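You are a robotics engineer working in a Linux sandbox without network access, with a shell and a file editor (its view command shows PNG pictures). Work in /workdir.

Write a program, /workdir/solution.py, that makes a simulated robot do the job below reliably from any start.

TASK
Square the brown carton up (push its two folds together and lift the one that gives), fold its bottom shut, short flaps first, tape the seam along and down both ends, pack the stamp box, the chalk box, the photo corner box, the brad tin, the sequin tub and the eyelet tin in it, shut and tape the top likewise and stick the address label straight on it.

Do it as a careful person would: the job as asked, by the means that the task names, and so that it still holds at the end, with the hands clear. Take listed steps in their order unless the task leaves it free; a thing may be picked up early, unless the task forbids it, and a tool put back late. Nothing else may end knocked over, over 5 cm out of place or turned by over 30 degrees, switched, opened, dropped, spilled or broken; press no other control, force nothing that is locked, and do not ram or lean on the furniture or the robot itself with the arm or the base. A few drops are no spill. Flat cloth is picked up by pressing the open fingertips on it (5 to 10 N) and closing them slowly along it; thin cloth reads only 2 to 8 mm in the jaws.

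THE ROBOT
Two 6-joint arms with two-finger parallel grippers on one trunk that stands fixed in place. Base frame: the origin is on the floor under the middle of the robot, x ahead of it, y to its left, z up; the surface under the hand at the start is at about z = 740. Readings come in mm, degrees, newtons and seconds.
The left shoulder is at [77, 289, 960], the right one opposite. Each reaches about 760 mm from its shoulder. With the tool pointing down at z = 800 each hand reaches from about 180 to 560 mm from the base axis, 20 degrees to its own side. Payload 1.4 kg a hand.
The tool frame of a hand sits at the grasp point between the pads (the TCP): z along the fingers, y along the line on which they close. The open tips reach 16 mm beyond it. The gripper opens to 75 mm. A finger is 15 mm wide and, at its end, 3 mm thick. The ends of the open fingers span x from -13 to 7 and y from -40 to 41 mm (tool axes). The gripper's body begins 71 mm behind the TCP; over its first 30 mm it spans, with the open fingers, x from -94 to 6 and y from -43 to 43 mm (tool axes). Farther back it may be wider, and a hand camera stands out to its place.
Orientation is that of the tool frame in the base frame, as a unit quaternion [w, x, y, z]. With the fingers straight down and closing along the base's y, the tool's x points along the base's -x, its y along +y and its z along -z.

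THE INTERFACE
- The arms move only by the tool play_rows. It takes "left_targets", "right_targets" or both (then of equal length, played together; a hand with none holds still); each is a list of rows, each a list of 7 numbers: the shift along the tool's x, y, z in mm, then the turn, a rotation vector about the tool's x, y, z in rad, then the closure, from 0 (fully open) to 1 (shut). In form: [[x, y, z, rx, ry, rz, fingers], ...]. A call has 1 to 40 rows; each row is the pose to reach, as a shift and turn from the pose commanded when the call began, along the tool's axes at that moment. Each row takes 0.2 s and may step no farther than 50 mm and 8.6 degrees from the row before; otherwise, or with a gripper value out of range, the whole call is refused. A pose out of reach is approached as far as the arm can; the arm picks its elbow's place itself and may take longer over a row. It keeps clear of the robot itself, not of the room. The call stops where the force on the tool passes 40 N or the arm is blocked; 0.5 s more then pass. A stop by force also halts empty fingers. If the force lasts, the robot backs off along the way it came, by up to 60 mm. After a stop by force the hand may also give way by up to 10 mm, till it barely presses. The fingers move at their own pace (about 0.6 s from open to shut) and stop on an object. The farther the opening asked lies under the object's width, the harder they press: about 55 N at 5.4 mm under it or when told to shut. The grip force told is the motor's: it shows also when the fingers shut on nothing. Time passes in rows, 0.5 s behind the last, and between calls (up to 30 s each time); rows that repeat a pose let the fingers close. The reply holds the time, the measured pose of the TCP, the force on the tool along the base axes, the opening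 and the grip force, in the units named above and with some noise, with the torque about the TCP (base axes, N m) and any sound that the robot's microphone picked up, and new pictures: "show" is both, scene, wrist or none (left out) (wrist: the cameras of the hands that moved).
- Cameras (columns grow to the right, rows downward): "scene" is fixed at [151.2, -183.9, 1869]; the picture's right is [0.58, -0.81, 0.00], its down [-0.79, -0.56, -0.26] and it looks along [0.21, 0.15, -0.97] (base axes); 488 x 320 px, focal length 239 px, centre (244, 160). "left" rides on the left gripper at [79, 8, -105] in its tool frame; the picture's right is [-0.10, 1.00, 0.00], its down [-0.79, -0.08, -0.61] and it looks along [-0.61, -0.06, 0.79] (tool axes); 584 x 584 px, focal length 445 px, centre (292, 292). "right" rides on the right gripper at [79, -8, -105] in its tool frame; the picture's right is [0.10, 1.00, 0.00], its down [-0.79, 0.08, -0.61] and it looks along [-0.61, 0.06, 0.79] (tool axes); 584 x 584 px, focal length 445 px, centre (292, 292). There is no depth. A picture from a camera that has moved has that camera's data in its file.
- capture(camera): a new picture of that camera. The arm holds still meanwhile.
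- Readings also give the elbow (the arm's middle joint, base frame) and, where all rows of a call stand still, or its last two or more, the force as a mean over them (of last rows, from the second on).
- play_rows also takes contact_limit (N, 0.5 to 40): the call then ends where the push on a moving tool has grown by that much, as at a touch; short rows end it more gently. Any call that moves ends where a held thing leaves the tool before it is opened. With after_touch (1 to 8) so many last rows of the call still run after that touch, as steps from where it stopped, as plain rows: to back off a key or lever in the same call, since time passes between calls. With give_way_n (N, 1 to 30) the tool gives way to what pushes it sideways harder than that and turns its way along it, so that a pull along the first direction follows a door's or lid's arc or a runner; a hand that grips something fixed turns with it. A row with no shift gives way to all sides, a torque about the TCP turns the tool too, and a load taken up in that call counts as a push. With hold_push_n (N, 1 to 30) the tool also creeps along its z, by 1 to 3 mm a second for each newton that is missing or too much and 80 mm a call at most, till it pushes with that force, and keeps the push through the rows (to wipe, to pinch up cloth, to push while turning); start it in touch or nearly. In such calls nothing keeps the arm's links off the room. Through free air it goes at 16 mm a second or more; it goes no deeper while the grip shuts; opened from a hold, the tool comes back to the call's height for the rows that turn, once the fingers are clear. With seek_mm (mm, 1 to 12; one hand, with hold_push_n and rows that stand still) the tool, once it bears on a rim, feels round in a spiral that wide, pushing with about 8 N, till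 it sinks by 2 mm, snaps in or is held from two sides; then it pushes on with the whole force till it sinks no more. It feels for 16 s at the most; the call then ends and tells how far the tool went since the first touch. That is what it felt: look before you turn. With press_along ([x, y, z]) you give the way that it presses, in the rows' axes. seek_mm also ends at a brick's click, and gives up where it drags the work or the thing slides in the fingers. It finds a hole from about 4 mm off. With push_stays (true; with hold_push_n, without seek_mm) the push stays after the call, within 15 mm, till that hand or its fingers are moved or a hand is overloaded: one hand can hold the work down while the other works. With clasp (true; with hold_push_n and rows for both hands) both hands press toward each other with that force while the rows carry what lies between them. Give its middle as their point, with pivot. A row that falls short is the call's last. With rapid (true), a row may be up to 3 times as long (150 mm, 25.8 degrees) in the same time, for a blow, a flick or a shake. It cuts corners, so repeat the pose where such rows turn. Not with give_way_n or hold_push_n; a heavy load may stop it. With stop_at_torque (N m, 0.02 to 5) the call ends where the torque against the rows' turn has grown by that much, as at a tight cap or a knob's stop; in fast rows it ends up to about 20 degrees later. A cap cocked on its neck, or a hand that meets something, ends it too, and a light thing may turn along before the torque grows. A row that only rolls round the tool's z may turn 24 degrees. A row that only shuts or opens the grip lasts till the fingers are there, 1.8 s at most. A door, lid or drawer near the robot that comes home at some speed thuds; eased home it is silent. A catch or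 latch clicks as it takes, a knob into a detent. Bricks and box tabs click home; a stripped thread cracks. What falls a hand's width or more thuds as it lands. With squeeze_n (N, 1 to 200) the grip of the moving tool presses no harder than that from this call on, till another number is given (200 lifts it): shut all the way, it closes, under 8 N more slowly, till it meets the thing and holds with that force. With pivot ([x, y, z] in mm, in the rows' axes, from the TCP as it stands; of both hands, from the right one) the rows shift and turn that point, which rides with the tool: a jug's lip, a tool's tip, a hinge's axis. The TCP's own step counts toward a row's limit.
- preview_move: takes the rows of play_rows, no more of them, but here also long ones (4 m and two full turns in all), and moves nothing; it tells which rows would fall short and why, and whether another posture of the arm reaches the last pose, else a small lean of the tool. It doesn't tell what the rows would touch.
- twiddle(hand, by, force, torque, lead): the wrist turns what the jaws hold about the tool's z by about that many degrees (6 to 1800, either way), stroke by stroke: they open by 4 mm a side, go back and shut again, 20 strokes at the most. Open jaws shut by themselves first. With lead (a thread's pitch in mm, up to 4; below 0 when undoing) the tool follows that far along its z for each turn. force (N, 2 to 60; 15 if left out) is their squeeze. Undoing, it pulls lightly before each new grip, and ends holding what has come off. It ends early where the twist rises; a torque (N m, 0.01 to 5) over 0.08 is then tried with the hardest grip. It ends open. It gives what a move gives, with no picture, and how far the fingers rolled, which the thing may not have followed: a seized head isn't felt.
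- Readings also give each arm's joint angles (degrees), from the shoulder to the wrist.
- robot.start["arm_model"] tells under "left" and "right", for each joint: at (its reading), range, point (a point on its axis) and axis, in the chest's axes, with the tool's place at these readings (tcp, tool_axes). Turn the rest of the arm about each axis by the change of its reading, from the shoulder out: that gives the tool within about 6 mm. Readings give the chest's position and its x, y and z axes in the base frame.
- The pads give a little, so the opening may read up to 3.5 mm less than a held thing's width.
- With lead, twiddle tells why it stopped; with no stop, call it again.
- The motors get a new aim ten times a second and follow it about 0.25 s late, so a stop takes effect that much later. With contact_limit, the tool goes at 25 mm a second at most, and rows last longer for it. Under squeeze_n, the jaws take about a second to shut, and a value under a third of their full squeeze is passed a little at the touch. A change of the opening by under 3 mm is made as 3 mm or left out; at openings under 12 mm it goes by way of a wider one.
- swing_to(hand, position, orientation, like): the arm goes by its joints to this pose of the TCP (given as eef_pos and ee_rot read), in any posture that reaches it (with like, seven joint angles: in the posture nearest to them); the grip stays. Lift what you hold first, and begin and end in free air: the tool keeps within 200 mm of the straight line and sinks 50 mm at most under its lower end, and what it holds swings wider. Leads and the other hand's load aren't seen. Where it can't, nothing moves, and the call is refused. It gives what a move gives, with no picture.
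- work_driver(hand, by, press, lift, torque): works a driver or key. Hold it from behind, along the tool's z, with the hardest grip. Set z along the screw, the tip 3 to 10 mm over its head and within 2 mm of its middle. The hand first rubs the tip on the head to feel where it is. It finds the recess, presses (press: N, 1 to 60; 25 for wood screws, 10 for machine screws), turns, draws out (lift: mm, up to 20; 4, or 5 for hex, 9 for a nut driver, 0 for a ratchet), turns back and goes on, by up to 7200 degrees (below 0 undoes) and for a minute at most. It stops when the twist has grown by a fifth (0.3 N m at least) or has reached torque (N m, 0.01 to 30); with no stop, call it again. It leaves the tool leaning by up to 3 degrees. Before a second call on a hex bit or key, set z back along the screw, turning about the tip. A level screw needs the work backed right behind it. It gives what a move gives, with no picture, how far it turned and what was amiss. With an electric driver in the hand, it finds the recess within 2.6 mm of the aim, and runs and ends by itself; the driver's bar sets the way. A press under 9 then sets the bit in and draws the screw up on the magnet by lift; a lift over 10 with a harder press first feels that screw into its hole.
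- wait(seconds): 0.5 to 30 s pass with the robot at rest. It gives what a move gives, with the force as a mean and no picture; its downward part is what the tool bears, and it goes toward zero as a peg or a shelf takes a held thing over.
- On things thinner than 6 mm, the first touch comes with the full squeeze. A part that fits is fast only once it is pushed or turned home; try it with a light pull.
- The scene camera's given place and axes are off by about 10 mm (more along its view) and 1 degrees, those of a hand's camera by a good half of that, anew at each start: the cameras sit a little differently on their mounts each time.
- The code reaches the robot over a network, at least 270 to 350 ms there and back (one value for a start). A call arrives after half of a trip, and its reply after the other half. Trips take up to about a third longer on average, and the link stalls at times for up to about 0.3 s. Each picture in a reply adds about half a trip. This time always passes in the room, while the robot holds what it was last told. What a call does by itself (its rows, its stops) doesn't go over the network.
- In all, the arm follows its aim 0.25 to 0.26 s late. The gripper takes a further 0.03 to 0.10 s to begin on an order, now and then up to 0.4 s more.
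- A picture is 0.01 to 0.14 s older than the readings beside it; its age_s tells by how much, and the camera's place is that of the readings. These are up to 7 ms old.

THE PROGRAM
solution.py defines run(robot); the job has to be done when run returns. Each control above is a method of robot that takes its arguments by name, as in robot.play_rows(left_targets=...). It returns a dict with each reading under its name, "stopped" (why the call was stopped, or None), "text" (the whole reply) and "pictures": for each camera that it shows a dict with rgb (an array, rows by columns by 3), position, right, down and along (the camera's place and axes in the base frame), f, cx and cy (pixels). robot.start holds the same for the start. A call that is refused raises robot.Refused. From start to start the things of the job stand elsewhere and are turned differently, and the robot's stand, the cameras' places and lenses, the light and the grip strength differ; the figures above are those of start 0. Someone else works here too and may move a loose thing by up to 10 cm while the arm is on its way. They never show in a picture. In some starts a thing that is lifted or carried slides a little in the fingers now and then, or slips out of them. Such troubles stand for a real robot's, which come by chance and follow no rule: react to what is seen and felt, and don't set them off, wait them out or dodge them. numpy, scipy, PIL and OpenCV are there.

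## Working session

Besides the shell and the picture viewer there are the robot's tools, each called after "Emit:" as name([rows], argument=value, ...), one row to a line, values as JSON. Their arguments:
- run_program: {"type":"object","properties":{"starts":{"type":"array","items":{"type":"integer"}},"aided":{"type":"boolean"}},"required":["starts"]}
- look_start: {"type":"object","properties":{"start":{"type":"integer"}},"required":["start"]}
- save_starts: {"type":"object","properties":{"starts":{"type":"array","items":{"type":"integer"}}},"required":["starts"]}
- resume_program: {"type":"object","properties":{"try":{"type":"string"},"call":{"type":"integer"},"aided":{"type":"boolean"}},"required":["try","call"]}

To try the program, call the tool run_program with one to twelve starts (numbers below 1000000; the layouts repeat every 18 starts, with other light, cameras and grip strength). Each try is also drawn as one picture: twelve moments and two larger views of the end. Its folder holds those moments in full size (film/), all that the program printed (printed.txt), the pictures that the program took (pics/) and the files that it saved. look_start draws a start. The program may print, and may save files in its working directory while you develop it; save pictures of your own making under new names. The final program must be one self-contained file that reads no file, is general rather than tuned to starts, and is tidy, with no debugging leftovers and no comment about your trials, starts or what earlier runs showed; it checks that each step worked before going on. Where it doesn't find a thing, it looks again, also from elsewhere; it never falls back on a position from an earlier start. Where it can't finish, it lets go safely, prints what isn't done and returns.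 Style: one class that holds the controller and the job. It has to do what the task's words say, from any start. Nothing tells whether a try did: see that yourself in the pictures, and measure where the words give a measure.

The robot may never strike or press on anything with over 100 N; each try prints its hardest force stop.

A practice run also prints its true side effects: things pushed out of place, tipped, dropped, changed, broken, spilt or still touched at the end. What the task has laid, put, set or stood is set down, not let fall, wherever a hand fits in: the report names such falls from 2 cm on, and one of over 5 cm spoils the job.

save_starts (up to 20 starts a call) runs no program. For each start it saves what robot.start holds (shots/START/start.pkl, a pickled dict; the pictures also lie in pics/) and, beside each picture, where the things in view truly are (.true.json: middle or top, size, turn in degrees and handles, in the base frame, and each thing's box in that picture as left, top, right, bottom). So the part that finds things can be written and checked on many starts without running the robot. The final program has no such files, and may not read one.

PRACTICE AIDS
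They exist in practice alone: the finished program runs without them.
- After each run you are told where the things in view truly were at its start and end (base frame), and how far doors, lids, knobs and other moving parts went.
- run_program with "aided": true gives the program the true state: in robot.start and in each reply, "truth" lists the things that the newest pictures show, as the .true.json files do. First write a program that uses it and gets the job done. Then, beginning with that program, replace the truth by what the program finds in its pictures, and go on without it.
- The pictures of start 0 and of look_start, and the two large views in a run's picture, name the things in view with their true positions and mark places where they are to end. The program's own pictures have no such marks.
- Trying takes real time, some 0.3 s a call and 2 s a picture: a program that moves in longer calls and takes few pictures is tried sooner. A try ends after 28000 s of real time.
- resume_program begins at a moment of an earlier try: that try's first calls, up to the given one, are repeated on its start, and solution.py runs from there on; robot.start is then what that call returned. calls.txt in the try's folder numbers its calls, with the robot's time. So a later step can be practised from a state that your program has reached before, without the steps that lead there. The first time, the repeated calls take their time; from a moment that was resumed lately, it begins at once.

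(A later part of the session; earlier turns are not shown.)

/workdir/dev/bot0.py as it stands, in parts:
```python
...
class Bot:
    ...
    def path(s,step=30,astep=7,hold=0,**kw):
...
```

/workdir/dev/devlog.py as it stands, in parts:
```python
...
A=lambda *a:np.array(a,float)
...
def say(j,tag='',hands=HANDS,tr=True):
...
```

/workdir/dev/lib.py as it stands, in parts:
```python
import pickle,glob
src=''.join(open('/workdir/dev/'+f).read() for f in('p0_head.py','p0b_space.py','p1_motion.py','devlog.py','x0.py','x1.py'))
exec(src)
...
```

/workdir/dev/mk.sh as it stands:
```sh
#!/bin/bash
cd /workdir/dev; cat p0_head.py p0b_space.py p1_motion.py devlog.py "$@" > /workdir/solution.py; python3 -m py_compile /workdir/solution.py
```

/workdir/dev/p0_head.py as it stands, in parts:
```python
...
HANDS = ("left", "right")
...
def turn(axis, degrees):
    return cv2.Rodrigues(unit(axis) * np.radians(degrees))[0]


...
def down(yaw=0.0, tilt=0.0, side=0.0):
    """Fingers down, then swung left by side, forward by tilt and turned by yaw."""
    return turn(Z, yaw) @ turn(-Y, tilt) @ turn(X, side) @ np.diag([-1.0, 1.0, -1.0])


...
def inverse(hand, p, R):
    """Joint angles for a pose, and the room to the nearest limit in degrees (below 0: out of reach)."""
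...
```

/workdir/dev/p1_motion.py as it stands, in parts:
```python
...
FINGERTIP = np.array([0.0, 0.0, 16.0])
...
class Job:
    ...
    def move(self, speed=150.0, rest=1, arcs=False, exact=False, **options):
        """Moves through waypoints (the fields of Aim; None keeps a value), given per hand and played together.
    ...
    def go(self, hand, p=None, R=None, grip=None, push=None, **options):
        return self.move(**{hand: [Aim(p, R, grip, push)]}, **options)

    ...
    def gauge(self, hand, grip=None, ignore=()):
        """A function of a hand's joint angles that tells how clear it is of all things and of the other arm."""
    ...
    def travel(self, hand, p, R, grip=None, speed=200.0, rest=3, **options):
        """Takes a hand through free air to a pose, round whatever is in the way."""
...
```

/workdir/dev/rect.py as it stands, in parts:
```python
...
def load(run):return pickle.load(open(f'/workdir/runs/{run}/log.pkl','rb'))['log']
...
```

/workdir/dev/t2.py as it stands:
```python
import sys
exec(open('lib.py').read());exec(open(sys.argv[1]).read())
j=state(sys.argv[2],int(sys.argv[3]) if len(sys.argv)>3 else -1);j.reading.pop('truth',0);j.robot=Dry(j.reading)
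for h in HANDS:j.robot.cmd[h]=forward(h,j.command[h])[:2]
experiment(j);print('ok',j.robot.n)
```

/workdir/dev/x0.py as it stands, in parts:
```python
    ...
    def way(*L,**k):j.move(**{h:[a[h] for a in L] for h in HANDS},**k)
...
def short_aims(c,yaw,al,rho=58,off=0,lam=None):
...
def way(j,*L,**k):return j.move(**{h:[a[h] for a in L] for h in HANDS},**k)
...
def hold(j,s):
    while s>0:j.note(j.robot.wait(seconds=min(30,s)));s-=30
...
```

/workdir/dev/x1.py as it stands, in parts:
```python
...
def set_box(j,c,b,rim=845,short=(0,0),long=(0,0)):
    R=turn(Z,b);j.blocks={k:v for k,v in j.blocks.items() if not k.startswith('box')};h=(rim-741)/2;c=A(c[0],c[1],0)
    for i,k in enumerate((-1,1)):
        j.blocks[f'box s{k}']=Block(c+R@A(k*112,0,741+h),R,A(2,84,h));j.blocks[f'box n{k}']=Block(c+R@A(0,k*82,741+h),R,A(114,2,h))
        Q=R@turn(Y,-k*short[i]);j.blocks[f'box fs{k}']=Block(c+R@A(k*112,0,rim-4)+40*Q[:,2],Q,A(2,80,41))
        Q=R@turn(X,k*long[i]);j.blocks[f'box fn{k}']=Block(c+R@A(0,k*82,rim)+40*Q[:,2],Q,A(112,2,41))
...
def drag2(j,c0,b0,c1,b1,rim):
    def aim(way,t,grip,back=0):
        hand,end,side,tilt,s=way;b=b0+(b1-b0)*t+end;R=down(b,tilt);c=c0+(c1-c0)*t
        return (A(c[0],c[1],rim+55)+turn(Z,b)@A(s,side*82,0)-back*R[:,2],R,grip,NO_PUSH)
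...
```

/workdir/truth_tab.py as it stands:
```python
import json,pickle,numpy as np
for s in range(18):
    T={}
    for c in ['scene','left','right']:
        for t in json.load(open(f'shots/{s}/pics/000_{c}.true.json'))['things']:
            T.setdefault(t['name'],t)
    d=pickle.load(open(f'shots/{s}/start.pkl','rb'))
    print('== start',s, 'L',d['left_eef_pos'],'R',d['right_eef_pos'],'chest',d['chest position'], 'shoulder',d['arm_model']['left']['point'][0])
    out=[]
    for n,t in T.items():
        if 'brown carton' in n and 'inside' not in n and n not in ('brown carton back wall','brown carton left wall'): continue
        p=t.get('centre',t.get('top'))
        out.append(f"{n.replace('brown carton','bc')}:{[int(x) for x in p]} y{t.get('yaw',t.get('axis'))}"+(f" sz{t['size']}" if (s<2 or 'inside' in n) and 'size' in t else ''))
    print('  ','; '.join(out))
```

```bash
cd /workdir; ls runs/084_start10 runs/084_start10/film runs/084_start10/pics | head -60; cat dev/tile.py dev/film.py dev/sc.py dev/rect.py; python3 truth_tab.py
```

```text
runs/084_start10:
calls.txt
film
film.png
log.pkl
pics
printed.txt
solution.py
states.pkl

runs/084_start10/film:
00_490s.png
01_493s.png
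02_543s.png
03_554s.png
04_584s.png
05_593s.png
06_633s.png
07_668s.png
08_677s.png
09_714s.png
10_756s.png
11_757s.png

runs/084_start10/pics:
203_scene.json
203_scene.png
210_scene.json
210_scene.png
224_right.json
224_right.png
224_scene.json
224_scene.png
237_right.json
237_right.png
237_scene.json
237_scene.png
250_right.json
250_right.png
250_scene.json
250_scene.png
264_left.json
264_left.png
264_scene.json
264_scene.png
278_right.json
278_right.png
278_scene.json
278_scene.png
290_right.json
290_right.png
290_scene.json
290_scene.png
import sys,cv2,numpy as np
# tile.py out cols scale files...  (wrist pictures are turned upright)
out,cols,sc=sys.argv[1],int(sys.argv[2]),float(sys.argv[3]);ims=[]
for f in sys.argv[4:]:
    im=cv2.imread(f)
    if ('left' in f or 'right' in f) and im.shape[0]==584: im=im[::-1,::-1].copy()
    im=cv2.resize(im,None,fx=sc,fy=sc,interpolation=cv2.INTER_CUBIC if sc>1 else cv2.INTER_AREA)
    cv2.putText(im,f.split('/')[-1][:-4],(3,14),0,0.5,(0,0,255),1);ims.append(im)
H=max(i.shape[0] for i in ims);W=max(i.shape[1] for i in ims)
ims=[cv2.copyMakeBorder(i,0,H-i.shape[0],0,W-i.shape[1],0) for i in ims]
while len(ims)%cols:ims.append(np.zeros_like(ims[0]))
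cv2.imwrite(out,np.vstack([np.hstack(ims[i:i+cols]) for i in range(0,len(ims),cols)]))
import cv2,numpy as np,sys,glob
# film.py run x0 x1 y0 y1 idx...
run=sys.argv[1];x0,x1,y0,y1=map(float,sys.argv[2:6]);F=sorted(glob.glob(f'/workdir/runs/{run}*/film/*.png'));L=[]
for i in sys.argv[6:]:
    im=cv2.imread(F[int(i)]);h,w=im.shape[:2]
    c=im[int(h*y0):int(h*y1),int(w*x0):int(w*x1)];c=cv2.resize(c,None,fx=480/c.shape[1],fy=480/c.shape[1],interpolation=cv2.INTER_CUBIC)
    cv2.putText(c,F[int(i)].split('/')[-1][:-4],(3,14),0,0.5,(0,0,255),1);L.append(c)
while len(L)%3:L.append(L[0]*0)
cv2.imwrite('/workdir/v/a.png',np.vstack([np.hstack(L[i:i+3]) for i in range(0,len(L),3)]))
import cv2,glob,numpy as np,sys
# sc.py run x0 x1 y0 y1 [first last]: crops of the scene pictures
run=sys.argv[1];x0,x1,y0,y1=map(int,sys.argv[2:6]);F=sorted(glob.glob(f'/workdir/runs/{run}*/pics/*_scene.png'))
if len(sys.argv)>6:F=[F[int(i)] for i in sys.argv[6:]]
k=400/(x1-x0);L=[]
for f in F:
    c=cv2.resize(cv2.imread(f)[y0:y1,x0:x1],None,fx=k,fy=k,interpolation=cv2.INTER_CUBIC);cv2.putText(c,f.split('/')[-1][:3],(3,14),0,0.5,(0,0,255),1);L.append(c)
n=3 if len(L)in(3,5,6,9) else 4
while len(L)%n:L.append(L[0]*0)
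cv2.imwrite('/workdir/v/a.png',np.vstack([np.hstack(L[i:i+n]) for i in range(0,len(L),n)]))
import pickle,sys
exec(open('/workdir/dev/p0_head.py').read())
np.set_printoptions(precision=1,suppress=True,linewidth=170)
A=lambda *a:np.array(a,float)
OFF={'left':np.radians([0.4,0.66,-0.85,0.89,-0.43,-0.42]),'right':np.radians([0.47,-0.54,1.,-0.93,-1.44,1.53])}
def load(run):return pickle.load(open(f'/workdir/runs/{run}/log.pkl','rb'))['log']
def cam(r,h):
    p=r['pictures'][h];C=np.array(p['position']);M=np.column_stack([p['right'],p['down'],p['along']])
    if h!='scene':
        w,x,y,z=r[h+'_ee_rot'];R=Rotation.from_quat([x,y,z,w]).as_matrix();t=np.array(r[h+'_eef_pos'])
        q=inverse(h,t,R)[0];t2,R2=forward(h,q+OFF[h])[:2]
        C=t2+R2@R.T@(C-t);M=R2@R.T@M
    return C,M,p['f'],p['cx'],p['cy'],p['rgb']
def rect(c,o,u,v,ur,vr,s):
    C,M,f,cx,cy,im=c
    U,V=np.meshgrid(np.arange(*ur,1/s),np.arange(vr[1],vr[0],-1/s))
    P=(o+U[...,None]*u+V[...,None]*v-C)@M
    out=cv2.remap(im[...,::-1].copy(),(cx+f*P[...,0]/P[...,2]-.5).astype('f4'),(cy+f*P[...,1]/P[...,2]-.5).astype('f4'),cv2.INTER_CUBIC)
    for a in range(int(np.ceil(ur[0]/20))*20,int(ur[1]),20):
        x=int((a-ur[0])*s);out[::6,x]=(255,255,0);cv2.putText(out,str(a),(x+2,12),0,.4,(0,0,255))
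    for a in range(int(np.ceil(vr[0]/20))*20,int(vr[1]),20):
        y=min(int((vr[1]-a)*s),len(out)-1);out[y,::6]=(255,255,0);cv2.putText(out,str(a),(2,y-2),0,.4,(0,0,255))
    return out
== start 0 L [315.3, 107.9, 982.9] R [305.4, -134.4, 954.1] chest [-0.1, -0.0, 960.0] shoulder [60.0, 300.0, -40.9]
   stamp box:[253, -226, 755] y-111.0 sz[78.0, 46.0, 30.0]; bc inside:[291, 99, 825] y-78.0 sz[208.0, 148.0]; chalk box:[398, -221, 751] y-35.0 sz[72.0, 50.0, 22.0]; photo corner box:[530, -193, 758] y-120.0 sz[62.0, 40.0, 34.0]; brad tin:[317, -395, 752] y94.0 sz[52.0, 52.0, 24.0]; sequin tub:[615, -235, 759] y104.0 sz[44.0, 44.0, 38.0]; eyelet tin:[593, 504, 755] y-25.0 sz[48.0, 48.0, 30.0]; address label:[485, -379, 815] y-60.0 sz[76.0, 114.0, 0.0]; bc back wall:[369, -47, 753] y[-0.98, -0.21, 0.0]; bc left wall:[329, 138, 750] y[-0.98, -0.21, 0.0]
== start 1 L [273.4, 25.6, 956.1] R [338.8, -302.3, 953.3] chest [0.1, -0.0, 960.0] shoulder [60.0, 300.0, -40.9]
   stamp box:[219, -313, 755] y95.0 sz[78.0, 46.0, 30.0]; bc inside:[280, 70, 825] y-90.0 sz[208.0, 148.0]; chalk box:[358, -280, 751] y-110.0 sz[72.0, 50.0, 22.0]; photo corner box:[498, -302, 757] y98.0 sz[62.0, 40.0, 34.0]; brad tin:[348, -384, 752] y-78.0 sz[52.0, 52.0, 24.0]; sequin tub:[362, -471, 759] y23.0 sz[44.0, 44.0, 38.0]; eyelet tin:[542, 438, 755] y54.0 sz[48.0, 48.0, 30.0]; address label:[445, -408, 815] y-90.0 sz[76.0, 114.0, 0.0]; bc left wall:[325, 100, 750] y[-1.0, 0.0, 0.0]; bc back wall:[325, -90, 753] y[-1.0, 0.0, 0.0]; label feeder:[471, -408, 777] y-90.0 sz[120.0, 118.0, 75.0]
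== start 2 L [274.9, 27.0, 955.8] R [306.9, -247.9, 1023.0] chest [-0.0, 0.1, 960.0] shoulder [60.0, 300.0, -40.9]
   bc inside:[269, 35, 825] y-100.0 sz[208.0, 148.0]; chalk box:[492, -150, 752] y15.0; photo corner box:[266, -284, 757] y-134.0; brad tin:[214, -496, 752] y18.0; sequin tub:[471, -332, 759] y52.0; eyelet tin:[498, 423, 755] y-52.0; address label:[412, -466, 815] y-69.0; bc left wall:[318, 57, 750] y[-0.98, 0.18, 0.0]; bc back wall:[284, -130, 753] y[-0.98, 0.18, 0.0]
== start 3 L [272.0, 37.6, 983.3] R [344.4, -257.8, 954.0] chest [0.0, 0.1, 960.0] shoulder [60.0, 300.0, -40.9]
   stamp box:[389, -346, 755] y-177.0; bc inside:[250, 106, 825] y-80.0 sz[208.0, 148.0]; chalk box:[588, -211, 751] y-75.0; photo corner box:[292, -281, 757] y-161.0; brad tin:[242, -440, 752] y110.0; sequin tub:[332, -457, 759] y123.0; eyelet tin:[638, 382, 755] y112.0; address label:[489, -401, 815] y-88.0; bc back wall:[321, -44, 753] y[-0.99, -0.17, 0.0]; bc left wall:[289, 144, 750] y[-0.99, -0.17, 0.0]
== start 4 L [310.5, 126.4, 996.0] R [312.3, -115.5, 954.9] chest [0.2, -0.0, 960.0] shoulder [60.0, 300.0, -40.9]
   stamp box:[368, -372, 755] y-114.0; bc inside:[386, 121, 825] y-91.0 sz[208.0, 148.0]; chalk box:[536, -197, 751] y-91.0; photo corner box:[649, 14, 758] y-108.0; brad tin:[497, -379, 752] y-57.0; sequin tub:[464, -174, 759] y63.0; eyelet tin:[569, 547, 755] y162.0; address label:[600, -330, 815] y-92.0; bc back wall:[427, -40, 753] y[-1.0, 0.03, 0.0]; bc left wall:[431, 150, 750] y[-1.0, 0.03, 0.0]
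== start 5 L [289.2, 413.5, 951.5] R [222.3, -502.5, 951.1] chest [0.0, -0.1, 959.9] shoulder [60.0, 300.0, -40.9]
   stamp box:[375, -326, 755] y76.0; bc inside:[342, 30, 825] y-101.0 sz[208.0, 148.0]; chalk box:[336, -433, 751] y-77.0; photo corner box:[589, 1, 758] y-76.0; brad tin:[458, -380, 752] y-150.0; sequin tub:[598, -255, 760] y132.0; eyelet tin:[671, 257, 755] y134.0; address label:[618, -450, 815] y-94.0; red tape gun:[421, 232, 769] y1.0; bc left wall:[391, 51, 750] y[-0.98, 0.19, 0.0]; bc back wall:[355, -135, 753] y[-0.98, 0.19, 0.0]
== start 6 L [258.5, 92.6, 994.9] R [321.5, -233.0, 980.6] chest [-0.1, 0.1, 960.0] shoulder [60.0, 300.0, -40.9]
   stamp box:[370, -229, 755] y179.0; bc inside:[366, 109, 825] y-80.0 sz[208.0, 148.0]; chalk box:[332, -416, 751] y-32.0; photo corner box:[531, -206, 758] y-72.0; brad tin:[527, -468, 752] y127.0; sequin tub:[438, -360, 759] y22.0; eyelet tin:[667, 333, 755] y-106.0; address label:[597, -345, 815] y-79.0; bc left wall:[405, 146, 750] y[-0.98, -0.17, 0.0]; bc back wall:[438, -41, 753] y[-0.98, -0.17, 0.0]
== start 7 L [306.4, 129.0, 1001.8] R [312.9, -112.7, 955.1] chest [-0.1, 0.1, 960.0] shoulder [60.0, 300.0, -40.9]
   stamp box:[370, -193, 755] y-103.0; bc inside:[424, 126, 825] y-74.0 sz[208.0, 148.0]; chalk box:[536, -210, 751] y43.0; photo corner box:[683, -207, 757] y166.0; brad tin:[350, -332, 752] y-103.0; sequin tub:[492, -299, 759] y-82.0; eyelet tin:[712, 353, 755] y77.0; address label:[647, -326, 815] y-109.0; bc left wall:[458, 168, 750] y[-0.96, -0.28, 0.0]; bc back wall:[512, -15, 753] y[-0.96, -0.28, 0.0]
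== start 8 L [309.4, 117.5, 954.4] R [322.4, -232.4, 1003.8] chest [-0.1, -0.1, 959.8] shoulder [60.0, 300.0, -40.9]
   stamp box:[333, -220, 755] y-19.0; bc inside:[457, 100, 825] y-106.0 sz[208.0, 148.0]; chalk box:[406, -310, 751] y7.0; photo corner box:[498, -488, 757] y-173.0; brad tin:[406, -416, 752] y-1.0; sequin tub:[533, -311, 759] y54.0; eyelet tin:[691, 493, 755] y92.0; address label:[709, -276, 815] y-106.0; bc left wall:[508, 116, 750] y[-0.96, 0.28, 0.0]; bc back wall:[454, -66, 753] y[-0.96, 0.28, 0.0]
== start 9 L [268.7, 37.7, 955.3] R [320.3, -234.9, 993.4] chest [-0.2, 0.1, 960.1] shoulder [60.0, 300.0, -40.9]
   stamp box:[277, -289, 755] y-93.0; bc inside:[310, 31, 825] y-52.0 sz[208.0, 148.0]; chalk box:[353, -326, 751] y-87.0; photo corner box:[440, -252, 758] y46.0; brad tin:[441, -333, 752] y94.0; sequin tub:[425, -429, 759] y6.0; eyelet tin:[541, 438, 755] y102.0; address label:[553, -318, 815] y-107.0; bc left wall:[327, 82, 750] y[-0.79, -0.62, 0.0]; bc back wall:[444, -67, 753] y[-0.79, -0.62, 0.0]
== start 10 L [312.5, 124.8, 953.7] R [299.2, -144.1, 1004.1] chest [0.2, 0.1, 960.1] shoulder [60.0, 300.0, -40.9]
   stamp box:[292, -210, 756] y-115.0; bc inside:[380, 120, 825] y-90.0 sz[208.0, 148.0]; chalk box:[455, -221, 752] y52.0; photo corner box:[447, -447, 757] y-46.0; brad tin:[598, -246, 752] y-57.0; sequin tub:[318, -399, 759] y-71.0; eyelet tin:[584, 459, 755] y-74.0; address label:[545, -358, 815] y-90.0; bc left wall:[425, 150, 750] y[-1.0, 0.0, 0.0]; bc back wall:[425, -40, 753] y[-1.0, 0.0, 0.0]
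== start 11 L [275.8, 17.7, 981.6] R [285.9, -274.6, 1023.0] chest [-0.1, 0.1, 959.8] shoulder [60.0, 300.0, -40.9]
   stamp box:[255, -267, 756] y-34.0; bc inside:[401, 47, 825] y-90.0 sz[208.0, 148.0]; chalk box:[400, -475, 751] y-94.0; photo corner box:[284, -368, 757] y-89.0; brad tin:[267, -501, 752] y26.0; sequin tub:[385, -295, 759] y-32.0; eyelet tin:[542, 408, 755] y28.0; address label:[486, -343, 815] y-85.0; bc left wall:[445, 77, 750] y[-1.0, 0.0, 0.0]; bc back wall:[446, -113, 753] y[-1.0, 0.0, 0.0]
== start 12 L [314.0, 114.3, 954.4] R [307.6, -122.0, 977.1] chest [0.0, -0.0, 960.1] shoulder [60.0, 300.0, -40.9]
   stamp box:[353, -275, 755] y127.0; bc inside:[491, 105, 825] y-117.0 sz[208.0, 148.0]; chalk box:[351, -366, 751] y-7.0; photo corner box:[447, -244, 757] y-142.0; brad tin:[480, -356, 752] y-13.0; sequin tub:[553, -240, 759] y161.0; eyelet tin:[670, 567, 755] y40.0; address label:[653, -304, 815] y-78.0; bc back wall:[460, -58, 753] y[-0.89, 0.45, 0.0]; bc left wall:[545, 112, 750] y[-0.89, 0.45, 0.0]
== start 13 L [352.3, 180.3, 954.3] R [250.6, -102.4, 1012.1] chest [0.2, 0.2, 960.1] shoulder [60.0, 300.0, -40.9]
   stamp box:[331, -165, 756] y-69.0; bc inside:[380, 170, 825] y-90.0 sz[208.0, 148.0]; chalk box:[490, -179, 751] y-44.0; photo corner box:[358, -383, 757] y-137.0; brad tin:[370, -288, 752] y91.0; sequin tub:[595, -206, 759] y71.0; eyelet tin:[623, 488, 755] y-158.0; address label:[545, -308, 815] y-90.0; bc left wall:[425, 200, 750] y[-1.0, 0.0, 0.0]; bc back wall:[425, 10, 753] y[-1.0, 0.0, 0.0]
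== start 14 L [307.3, 139.6, 954.1] R [290.1, -164.4, 1022.7] chest [0.0, 0.1, 960.0] shoulder [60.0, 300.0, -40.9]
   stamp box:[444, -289, 755] y-103.0; bc inside:[446, 130, 825] y-101.0 sz[208.0, 148.0]; chalk box:[474, -189, 752] y-35.0; photo corner box:[580, -195, 758] y-158.0; sequin tub:[525, -338, 759] y179.0; eyelet tin:[693, 461, 755] y10.0; address label:[610, -375, 815] y-91.0; bc left wall:[496, 151, 750] y[-0.98, 0.19, 0.0]; bc back wall:[460, -36, 753] y[-0.98, 0.19, 0.0]
== start 15 L [274.1, 30.1, 956.1] R [295.1, -264.1, 953.1] chest [0.0, 0.2, 960.1] shoulder [60.0, 300.0, -40.9]
   stamp box:[415, -396, 755] y-94.0; bc inside:[429, 29, 825] y-79.0 sz[208.0, 148.0]; chalk box:[637, -282, 751] y91.0; photo corner box:[495, -282, 757] y-118.0; brad tin:[481, -530, 752] y-146.0; sequin tub:[560, -465, 759] y-102.0; eyelet tin:[629, 436, 755] y-117.0; address label:[685, -430, 815] y-74.0; bc left wall:[467, 67, 750] y[-0.98, -0.19, 0.0]; bc back wall:[502, -120, 753] y[-0.98, -0.19, 0.0]
== start 16 L [267.9, 61.9, 954.7] R [230.9, -489.5, 951.9] chest [0.1, 0.0, 960.0] shoulder [60.0, 300.0, -40.9]
   stamp box:[303, -273, 755] y-13.0; bc inside:[398, 67, 825] y-98.0 sz[208.0, 148.0]; chalk box:[409, -263, 752] y91.0; photo corner box:[631, -279, 757] y-57.0; brad tin:[383, -420, 752] y-87.0; sequin tub:[600, -182, 760] y-162.0; eyelet tin:[598, 393, 755] y-142.0; address label:[504, -451, 815] y-124.0; bc left wall:[447, 90, 750] y[-0.99, 0.15, 0.0]; bc back wall:[419, -98, 753] y[-0.99, 0.15, 0.0]
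== start 17 L [265.7, 52.2, 956.3] R [313.0, -245.0, 1008.9] chest [-0.1, -0.0, 960.0] shoulder [60.0, 300.0, -40.9]
   stamp box:[215, -266, 755] y18.0; bc inside:[280, 70, 825] y-90.0 sz[208.0, 148.0]; chalk box:[278, -507, 751] y-77.0; photo corner box:[487, 21, 758] y83.0; brad tin:[326, -375, 752] y-107.0; sequin tub:[413, -235, 760] y-68.0; eyelet tin:[517, 445, 755] y-70.0; address label:[445, -408, 815] y-90.0; bc left wall:[325, 100, 750] y[-1.0, 0.0, 0.0]; bc back wall:[325, -90, 753] y[-1.0, 0.0, 0.0]
```

View /workdir/runs/084_start10/film.png

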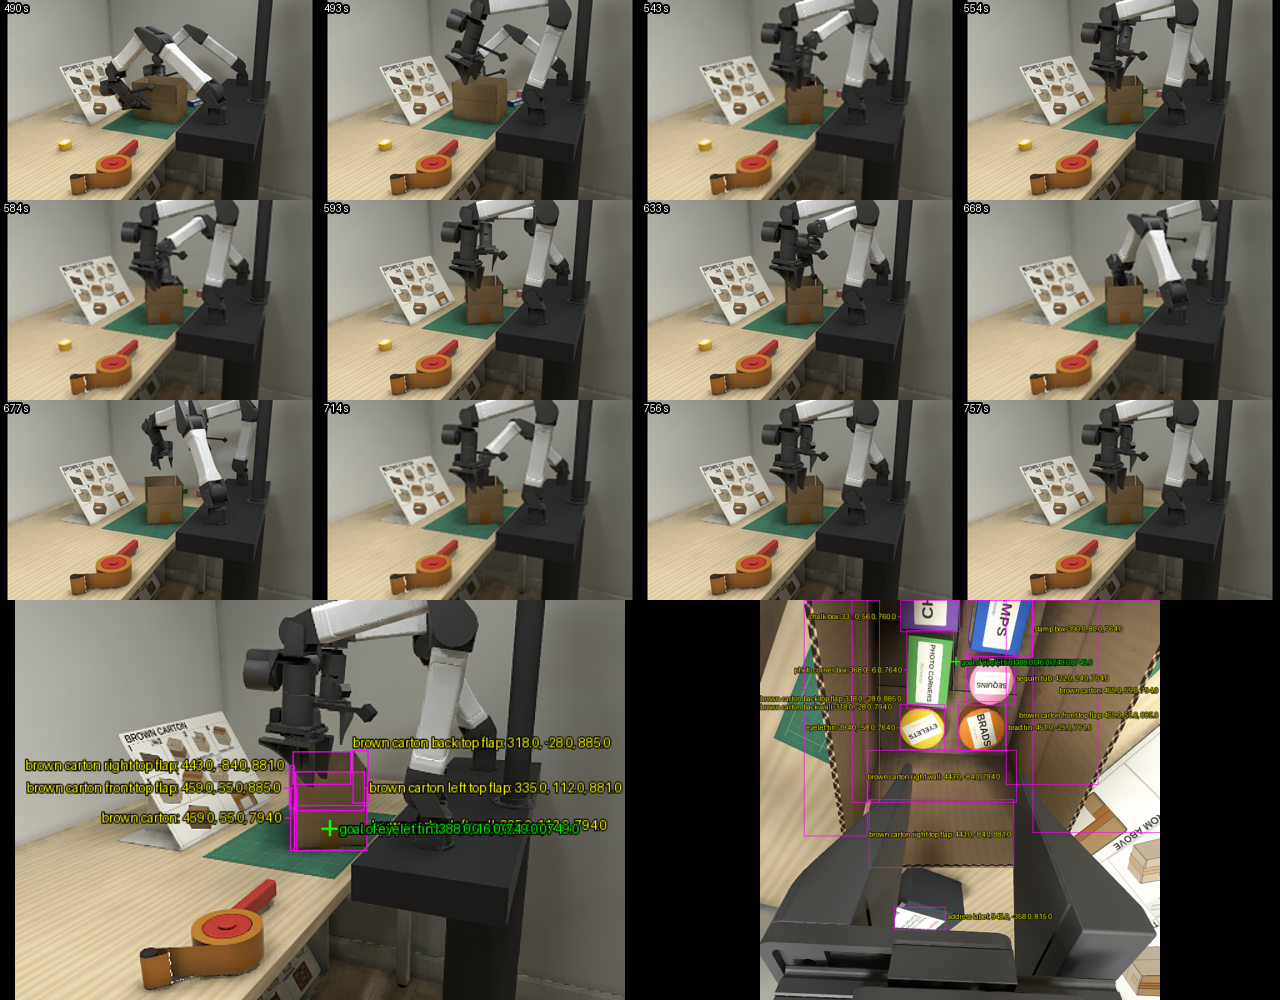

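```bash
cd /workdir/dev; cat > e34.py <<'E'
def experiment(j):
    c,b=A(388,15,841),-61;yaw=b+90
    S=lambda a,**k:short_aims(c,yaw,a,**k)
    for h in HANDS:j.contact[h]=FINGERTIP
    for h in('right','left'):j.travel(h,*S(0,off=18)[h][:3])
    way(j,*[S(a) for a in np.linspace(0,150,11)],speed=80,rest=2,show='scene',exact=True);say(j,'150');hold(j,60)
    way(j,*[S(a) for a in np.linspace(150,75,5)],speed=80,show='scene');say(j,'rest')
    s=turn(Z,yaw)@Y
    j.move(**{h:[(j.aim[h].p+k*40*s+90*Z,)] for h,k in(('left',1),('right',-1))},speed=100)
    set_box(j,c,b,short=(85,85))
    j.travel('left',A(270,330,975),down(0,5))
    drag2(j,c,b,A(420,100,0),32-180+0,845) if 0 else drag2(j,c,b,A(420,100,0),32,845)
E
python3 t2.py e34.py 084
```

```text
[3 150] t=770 | l p[346.  84. 809.] e[-1.1 -1.2 -0.2] er0.2 F[2. 0. 0.] w0 | r p[425. -55. 809.] e[-0.9  1.1 -0.1] er0.1 F[ 1. -0.  4.] w0
[6 rest] t=833 | l p[355.  71. 875.] e[ 0.  -0.   0.1] er0.0 F[2. 0. 0.] w0 | r p[418. -43. 875.] e[-0.  -0.  -0.2] er0.0 F[ 1. -0.  4.] w0
('left', 0, 1, 30, -90) 39.5
[14 dragged] t=855 | l p[275. 106. 952.] e[ 0.  -0.   0.1] er0.0 F[2. 0. 0.] w38
ok 14
```

```bash
cd /workdir/dev; ./mk.sh x0.py x1.py e34.py
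```

```text
(no output)
```

Emit:
resume_program(try="084_start10", call=234, aided=true)

```text
start 10: the program ran to its end; ended at 860 s after 14 calls; force stops 0; side effects: none; picture: runs/085_start10/film.png
truly, at the start (base frame, mm): brown carton middle [425.0, 120.0, 743.0], turned -90.0 degrees; stamp box middle [292.0, -210.0, 756.0], turned -115.0 degrees; brown carton inside top [380.0, 120.0, 825.0], turned -90.0 degrees; chalk box middle [455.0, -221.0, 752.0], turned 52.0 degrees; photo corner box middle [447.0, -447.0, 757.0], turned -46.0 degrees; brad tin middle [598.0, -246.0, 752.0], turned -57.0 degrees; sequin tub middle [318.0, -399.0, 759.0], turned -71.0 degrees; eyelet tin middle [584.0, 459.0, 755.0], turned -74.0 degrees; address label middle [545.0, -358.0, 815.0], turned -90.0 degrees; brown carton left bottom flap middle [338.0, 150.0, 750.0], turned to 0.0 degrees (shut 90.0, open 0.0); brown carton front bottom flap middle [334.0, 120.0, 743.0], turned to 0.0 degrees (shut 90.0, open 0.0); brown carton left wall middle [425.0, 150.0, 750.0], turned to 2.0 degrees (shut 90.0, open 0.0); brown carton back bottom flap middle [334.0, -40.0, 753.0], turned to 0.0 degrees (shut 90.0, open 0.0); brown carton back wall middle [425.0, -40.0, 753.0], turned to 178.0 degrees (shut 90.0, open 0.0); brown carton left top flap middle [512.0, 150.0, 750.0], turned to 0.0 degrees (shut 90.0, open 0.0); brown carton front top flap middle [516.0, 120.0, 743.0], turned to 0.0 degrees (shut 90.0, open 0.0)
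truly, at the end (base frame, mm): brown carton middle [504.0, 1.0, 794.0], turned -60.0 degrees; stamp box middle [435.0, 24.0, 764.0], turned -61.0 degrees; chalk box middle [376.0, -1.0, 760.0], turned 124.0 degrees; brown carton right top flap middle [476.0, -115.0, 870.0], turned to 43.8 degrees (shut 90.0, open 0.0); brown carton back top flap middle [365.0, -85.0, 885.0], turned to -0.5 degrees (shut 90.0, open 0.0); brown carton front top flap middle [504.0, 1.0, 885.0], turned to 0.3 degrees (shut 90.0, open 0.0); brown carton left top flap middle [381.0, 51.0, 881.0], turned to 6.4 degrees (shut 90.0, open 0.0); brown carton back wall middle [365.0, -85.0, 794.0], turned to 91.8 degrees (shut 90.0, open 0.0); brown carton left wall middle [379.0, 55.0, 794.0], turned to 88.2 degrees (shut 90.0, open 0.0); brown carton back bottom flap middle [400.0, -65.0, 743.0], turned to 90.0 degrees (shut 90.0, open 0.0); brown carton front bottom flap middle [469.0, -19.0, 743.0], turned to 90.0 degrees (shut 90.0, open 0.0); brown carton left bottom flap middle [400.0, 20.0, 747.0], turned to 89.7 degrees (shut 90.0, open 0.0); carton leaflet middle [744.0, 40.0, 873.0], turned -90.0 degrees
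truly, parts that move: brown carton left bottom flap turns from 90 (shut) to 0 (open) degrees: 0 at the start, 0 to 89.7 on the way, 89.7 at the end; brown carton front bottom flap turns from 90 (shut) to 0 (open) degrees: 0 at the start, 0 to 90.2 on the way, 90 at the end; brown carton left wall turns from 90 (shut) to 0 (open) degrees: 2 at the start, 2 to 88.2 on the way, 88.2 at the end; brown carton back bottom flap turns from 90 (shut) to 0 (open) degrees: 0 at the start, 0 to 90 on the way, 90 at the end; brown carton back wall turns from 90 (shut) to 0 (open) degrees: 178 at the start, 91.8 to 178 on the way, 91.8 at the end; brown carton left top flap turns from 90 (shut) to 0 (open) degrees: 0 at the start, -0.2 to 16.2 on the way, 6.4 at the end; brown carton front top flap turns from 90 (shut) to 0 (open) degrees: 0 at the start, 0 to 0.4 on the way, 0.3 at the end; brown carton back top flap turns from 90 (shut) to 0 (open) degrees: 0.5 at the start, -0.6 to 0.5 on the way, -0.5 at the end
state 1.0 /workdir/runs/084_start10/states.pkl
[3 150] t=771 | l p[367.  63. 850.] e[ 19.6 -22.   40.8] er8.2 F[-11.   8.  19.] w0 | r p[428. -53. 812.] e[2.6 4.  2.7] er0.8 F[ 0. -0.  3.] w0
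      bB:90 bW:92 fB:90 lT:16 lW:88 rB:90 rT:44 carton[503.0, 2.0, 794.0] y-60.0 t90
[6 rest] t=836 | l p[353.  70. 874.] e[-1.4 -1.3 -1.2] er0.4 F[ 5. -5. -1.] w0 | r p[423. -41. 882.] e[4.4 2.5 6.8] er1.3 F[ 0.  1. -4.] w0
      bB:90 bT:-0 bW:92 fT:0 lT:6 lW:88 rT:44 carton[504.0, 1.0, 794.0] y-60.0 t90
('left', 0, 1, 30, -90) 39.5
[14 dragged] t=860 | l p[274. 106. 952.] e[-0.9  0.3 -0.4] er0.5 F[ 1.  2. -4.] w38
      bT:-0 bW:92 fT:0 lT:6 lW:88 rT:44 rW:88 carton[504.0, 1.0, 794.0] y-60.0 t90
```

```bash
cd /workdir/dev; ls ../runs/085_start10/film; python3 film.py 085 0.25 0.75 0.1 0.75 1 2 3 4 5 6; cat ../runs/085_start10/calls.txt | tail -16
```

```text
00_490s.png
01_517s.png
02_576s.png
03_608s.png
04_643s.png
05_677s.png
06_752s.png
07_756s.png
08_771s.png
09_833s.png
10_860s.png
11_860s.png
233 751.9 s play_rows
234 756.3 s play_rows
235 763.6 s play_rows
236 767.3 s play_rows
237 771.0 s play_rows
238 802.0 s wait
239 832.9 s wait
240 835.9 s play_rows
241 838.1 s play_rows
242 841.9 s play_rows
243 845.6 s play_rows
244 847.5 s play_rows
245 849.6 s play_rows
246 855.7 s play_rows
247 858.0 s play_rows
248 859.7 s play_rows
```

View /workdir/v/a.png

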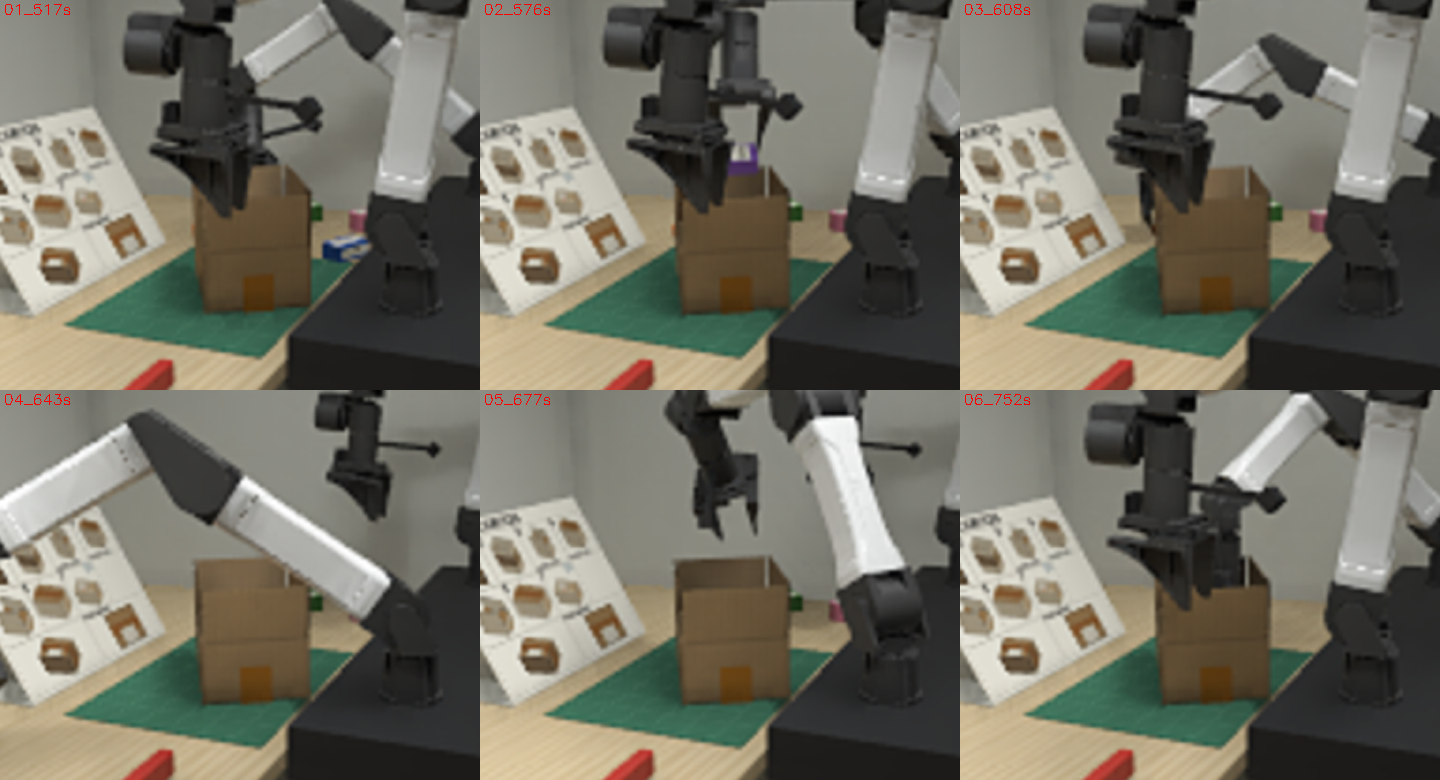

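```bash
cd /workdir/dev; python3 film.py 085 0.3 0.8 0.15 0.75 7 8 9; python3 - <<'E'
exec(open('lib.py').read())
log=pickle.load(open(glob.glob('/workdir/runs/085*')[0]+'/log.pkl','rb'))['log']
for n,k,r in log[:5]:print(n,r['time'],r['left_eef_pos'],r['right_eef_pos'],r['left_wrist_force'],r['right_wrist_force'],r['left_width'],r['right_width'])
S=short_aims(A(388,15,841),29,0,off=18);print({h:S[h][0] for h in S})
E
```

```text
start 756.3 [265.9, 330.0, 972.8] [373.9, 11.2, 982.5] [2.9, 0.0, 0.8] [1.7, 1.8, -3.2] 55.9 48.7
play_rows 763.6 [265.7, 330.1, 972.8] [456.1, -115.4, 907.5] [1.6, 0.0, 0.3] [0.2, 1.2, 2.5] 55.9 0.0
play_rows 767.3 [314.1, 141.7, 909.5] [455.9, -115.6, 907.1] [6.4, -0.7, 1.9] [1.0, 0.5, 1.8] 0.0 0.0
play_rows 771.0 [365.9, 62.9, 850.6] [430.0, -51.1, 811.7] [-11.0, 8.1, 19.3] [0.9, 0.7, 4.0] 0.0 0.0
wait 802.0 [366.5, 62.6, 850.8] [428.3, -53.1, 807.4] [-8.2, 7.5, 19.8] [0.2, -0.6, 2.6] 0.0 0.0
{'left': array([315.2, 143. , 909.2]), 'right': array([ 458. , -114.5,  909.2])}
```

View /workdir/v/a.png

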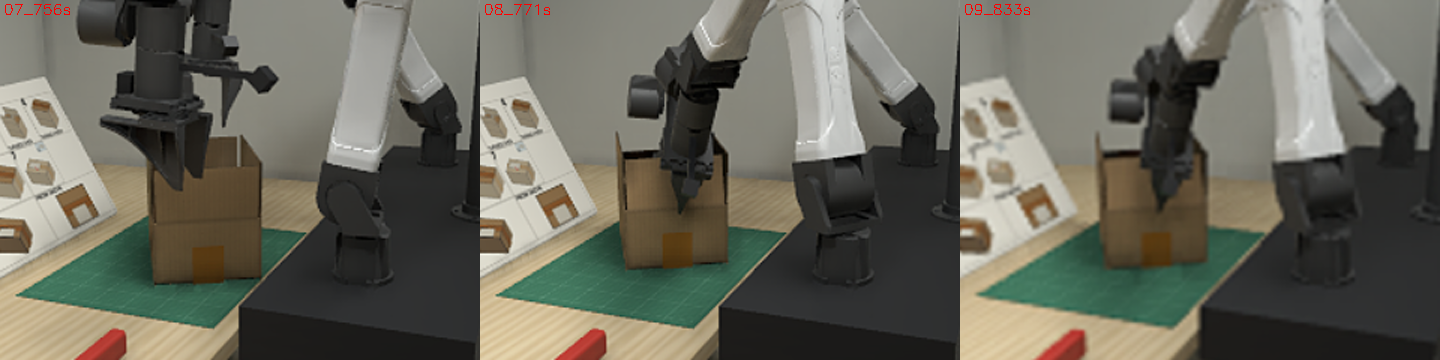

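```bash
cd /workdir/dev; cat > x2.py <<'E'
def flap_name(k): return ('box fs1','box fn1','box fs-1','box fn-1')[k]
def pinch_pose(grasp,k,c,b,al,rim,back=0):
    hand,end,tilt,pos=grasp;u=turn(Z,b+90*k)@X;t=np.cross(Z,u);Q=turn(t,-al);R=Q@down(b+90*k+90+end,tilt)
    return A(c[0],c[1],rim-(0 if k%2 else 4))+(82 if k%2 else 112)*u+pos*t+55*Q[:,2]-back*R[:,2],R
def plan_pinch(j,ks,path,rim,still=True):
    def score(o):
        k,grasp=o;hand=grasp[0];g=j.gauge(hand,.4,('box',));g0=j.gauge(hand,.4,(flap_name(k),flap_name(k).replace(' f',' ')));o=[]
        for i,(step,back) in enumerate([(path[0],60),(path[0],0),(path[-1],60)]+[(s,0) for s in path[1:]]):
            q,room=inverse(hand,*pinch_pose(grasp,k,*step,rim,back));o+=[g(q),3*room,40]+([3*g0(q)] if still or i<2 else[])
            if min(o)<-20:return -99
        return min(o)-abs(grasp[2]-35)*.1-abs(grasp[3])*.03
    o=max(((k,(h,e,t,x*(90 if k%2 else 55))) for k in ks for h in HANDS for e in(0,180) for t in(0,15,30,45,60) for x in(-1,-.6,-.3,0,.3,.6,1)),key=score)
    print(o,round(score(o)));return o
def crease2(j,k,c,b,rim,top=45):
    _,grasp=plan_pinch(j,[k],[(c,b,a) for a in(0,top/2,top)],rim);hand=grasp[0]
    C=lambda al,g,dn=0,back=0:(*pinch_pose(grasp,k,c,b,al,rim,back),g,-dn*Z)
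    j.contact[hand]=A(0,0,0)
    j.travel(hand,*C(0,.4,back=60)[:3])
    j.move(**{hand:[C(0,.4)]},speed=80,exact=True);j.go(hand,grip=1,rest=4,squeeze_n=200)
    j.move(**{hand:[C(a,1,5) for a in np.linspace(0,top,7)]},speed=60,rest=3,show='scene');say(j,f'crease{k}',(hand,))
    j.move(**{hand:[C(top*.7,1,3),C(top*.4,1)]},speed=60)
    j.go(hand,grip=.5,rest=3);j.move(**{hand:[C(top*.4,.5,back=60)]},speed=100,show='scene');say(j,'free',(hand,))
    j.contact[hand]=FINGERTIP
    return hand
def rest_pose(j,h):j.travel(h,A(270,(1 if h=='left' else -1)*330,975),down(0,5))
E
cat > e34.py <<'E'
def experiment(j):
    c,b=A(388,15,841),-61;yaw=b+90
    rest_pose(j,'right')
    for k in(0,2):rest_pose(j,crease2(j,k,c,b,845))
    set_box(j,c,b,short=(20,20))
    S=lambda a,**k:short_aims(c,yaw,a,**k)
    for h in HANDS:j.contact[h]=FINGERTIP
    for h in('right','left'):j.travel(h,*S(10,off=18)[h][:3])
    way(j,*[S(a) for a in np.linspace(10,150,11)],speed=80,rest=2,show='scene',exact=True);say(j,'150');hold(j,60)
    way(j,*[S(a) for a in np.linspace(150,75,5)],speed=80,show='scene');say(j,'rest')
    s=turn(Z,yaw)@Y
    j.move(**{h:[(j.aim[h].p+k*40*s+90*Z,)] for h,k in(('left',1),('right',-1))},speed=100)
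    set_box(j,c,b,short=(85,85))
    j.travel('left',A(270,330,975),down(0,5))
    drag2(j,c,b,A(420,100,0),32,845)
E
sed -i "s/'x1.py'))/'x1.py','x2.py'))/" lib.py; time python3 t2.py e34.py 084
```

```text
(0, ('right', 0, 30, 0)) 37
[5 crease0] t=770 | r p[414. -50. 859.] e[ -9.6  -1.1 -21. ] er4.4 F[ 1. -0.  4.] w0
[8 free] t=776 | r p[400. -69. 943.] e[ 0.1 -0.2 -0.1] er0.4 F[ 1. -0.  4.] w38
(2, ('right', 180, 30, 0)) 37
[13 crease2] t=792 | r p[342.  63. 851.] e[-10.2 -15.6 -29. ] er6.3 F[ 1. -0.  4.] w0
[16 free] t=798 | r p[324.  68. 942.] e[ 0.8 -1.4 -0.8] er0.5 F[ 1. -0.  4.] w38
[20 150] t=815 | l p[346.  84. 809.] e[-1.1 -1.2 -0.2] er0.2 F[2. 0. 0.] w0 | r p[425. -55. 809.] e[-1.   1.2 -0.1] er0.1 F[ 1. -0.  4.] w0
[23 rest] t=878 | l p[355.  71. 875.] e[ 0.  -0.   0.1] er0.0 F[2. 0. 0.] w0 | r p[418. -43. 875.] e[-0.  -0.  -0.2] er0.0 F[ 1. -0.  4.] w0
('left', 0, 1, 30, -90) 39.5
[31 dragged] t=900 | l p[275. 106. 952.] e[ 0.  -0.   0.1] er0.0 F[2. 0. 0.] w38
ok 31
real	0m2.967s
user	0m2.801s
sys	0m0.169s
```

```bash
cd /workdir/dev; ./mk.sh x0.py x1.py x2.py e34.py
```

```text
(no output)
```

Emit:
resume_program(try="084_start10", call=234, aided=true)

```text
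start 10: the program ran to its end; ended at 911 s after 31 calls; force stops 0; side effects: none; picture: runs/086_start10/film.png
truly, at the start (base frame, mm): brown carton middle [425.0, 120.0, 743.0], turned -90.0 degrees; stamp box middle [292.0, -210.0, 756.0], turned -115.0 degrees; brown carton inside top [380.0, 120.0, 825.0], turned -90.0 degrees; chalk box middle [455.0, -221.0, 752.0], turned 52.0 degrees; photo corner box middle [447.0, -447.0, 757.0], turned -46.0 degrees; brad tin middle [598.0, -246.0, 752.0], turned -57.0 degrees; sequin tub middle [318.0, -399.0, 759.0], turned -71.0 degrees; eyelet tin middle [584.0, 459.0, 755.0], turned -74.0 degrees; address label middle [545.0, -358.0, 815.0], turned -90.0 degrees; brown carton left bottom flap middle [338.0, 150.0, 750.0], turned to 0.0 degrees (shut 90.0, open 0.0); brown carton front bottom flap middle [334.0, 120.0, 743.0], turned to 0.0 degrees (shut 90.0, open 0.0); brown carton left wall middle [425.0, 150.0, 750.0], turned to 2.0 degrees (shut 90.0, open 0.0); brown carton back bottom flap middle [334.0, -40.0, 753.0], turned to 0.0 degrees (shut 90.0, open 0.0); brown carton back wall middle [425.0, -40.0, 753.0], turned to 178.0 degrees (shut 90.0, open 0.0); brown carton left top flap middle [512.0, 150.0, 750.0], turned to 0.0 degrees (shut 90.0, open 0.0); brown carton front top flap middle [516.0, 120.0, 743.0], turned to 0.0 degrees (shut 90.0, open 0.0)
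truly, at the end (base frame, mm): brown carton middle [385.0, 170.0, 794.0], turned 30.0 degrees; address label middle [545.0, -358.0, 815.0], turned -90.0 degrees; brown carton back top flap middle [472.0, 32.0, 885.0], turned to -0.5 degrees (shut 90.0, open 0.0); brown carton left top flap middle [365.0, 66.0, 849.0], turned to 78.5 degrees (shut 90.0, open 0.0); brown carton front top flap middle [384.0, 171.0, 885.0], turned to -0.4 degrees (shut 90.0, open 0.0); brown carton left wall middle [332.0, 44.0, 794.0], turned to 88.2 degrees (shut 90.0, open 0.0); brown carton back wall middle [472.0, 32.0, 794.0], turned to 91.8 degrees (shut 90.0, open 0.0); carton leaflet middle [744.0, 40.0, 873.0], turned -90.0 degrees
truly, parts that move: brown carton left bottom flap turns from 90 (shut) to 0 (open) degrees: 0 at the start, 0 to 89.8 on the way, 89.7 at the end; brown carton front bottom flap turns from 90 (shut) to 0 (open) degrees: 0 at the start, 0 to 90 on the way, 90 at the end; brown carton left wall turns from 90 (shut) to 0 (open) degrees: 2 at the start, 2 to 88.2 on the way, 88.2 at the end; brown carton back bottom flap turns from 90 (shut) to 0 (open) degrees: 0 at the start, 0 to 90 on the way, 90 at the end; brown carton back wall turns from 90 (shut) to 0 (open) degrees: 178 at the start, 91.8 to 178 on the way, 91.8 at the end; brown carton left top flap turns from 90 (shut) to 0 (open) degrees: 0 at the start, -1 to 129.9 on the way, 78.5 at the end; brown carton front top flap turns from 90 (shut) to 0 (open) degrees: 0 at the start, -0.4 to 0.4 on the way, -0.4 at the end; brown carton back top flap turns from 90 (shut) to 0 (open) degrees: -0.5 at the start, -0.5 to -0.5 on the way, -0.5 at the end
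state 0.0 /workdir/runs/085_start10/states.pkl
(0, ('right', 0, 30, 0)) 37
[5 crease0] t=772 | r p[423. -47. 880.] e[-0.2  2.4  0.1] er0.7 F[-5. -8.  5.] w3
      bB:90 bT:-0 bW:92 fT:0 rB:90 rT:46 rW:88 carton[461.0, 56.0, 794.0] y-62.0 t90
[8 free] t=779 | r p[400. -67. 945.] e[0.4 1.5 2.7] er1.3 F[-1. -2. -5.] w38
      bT:-0 bW:92 fT:0 lT:-0 rB:90 rT:18 rW:88 carton[461.0, 56.0, 794.0] y-62.0 t90
(2, ('right', 180, 30, 0)) 37
[13 crease2] t=796 | r p[351.  76. 877.] e[-1.9 -2.8 -3.2] er0.7 F[-1. -0.  8.] w3
      bT:-0 bW:92 fB:90 fT:0 lB:90 lT:44 lW:88 carton[461.0, 48.0, 794.0] y-62.0 t90
[16 free] t=804 | r p[326.  70. 946.] e[ 2.8 -0.   3.6] er1.1 F[4. 6. 0.] w38
      bT:-0 bW:92 fT:0 lB:90 lT:16 lW:88 rT:18 carton[462.0, 49.0, 794.0] y-63.0 t90
[20 150] t=822 | l p[365.  69. 825.] e[ 17.7 -15.7  15.5] er5.5 F[-4.  3.  3.] w0 | r p[425. -46. 815.] e[-1.1 10.7  6.4] er3.0 F[-0.  1.  5.] w0
      fB:90 lB:90 lT:129 lW:88 rB:90 rT:132 rW:88 carton[462.0, 49.0, 794.0] y-63.0 t90
[23 rest] t=886 | l p[357.  70. 878.] e[ 1.9 -1.4  2.7] er0.7 F[ 5. -5.  0.] w0 | r p[419. -43. 880.] e[0.9 0.1 4.3] er0.9 F[ 0.  1. -5.] w0
      bT:-0 fT:0 lB:90 lT:79 lW:88 rT:84 rW:88 carton[462.0, 49.0, 794.0] y-63.0 t90
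('left', 0, 1, 30, -90) 39.5
[31 dragged] t=911 | l p[276. 104. 953.] e[ 1.5 -1.6  0.9] er0.3 F[ 2. -0. -3.] w38
      bT:-0 bW:92 fT:-0 lB:90 lT:78 lW:88 rT:83 carton[385.0, 170.0, 794.0] y30.0 t90
```

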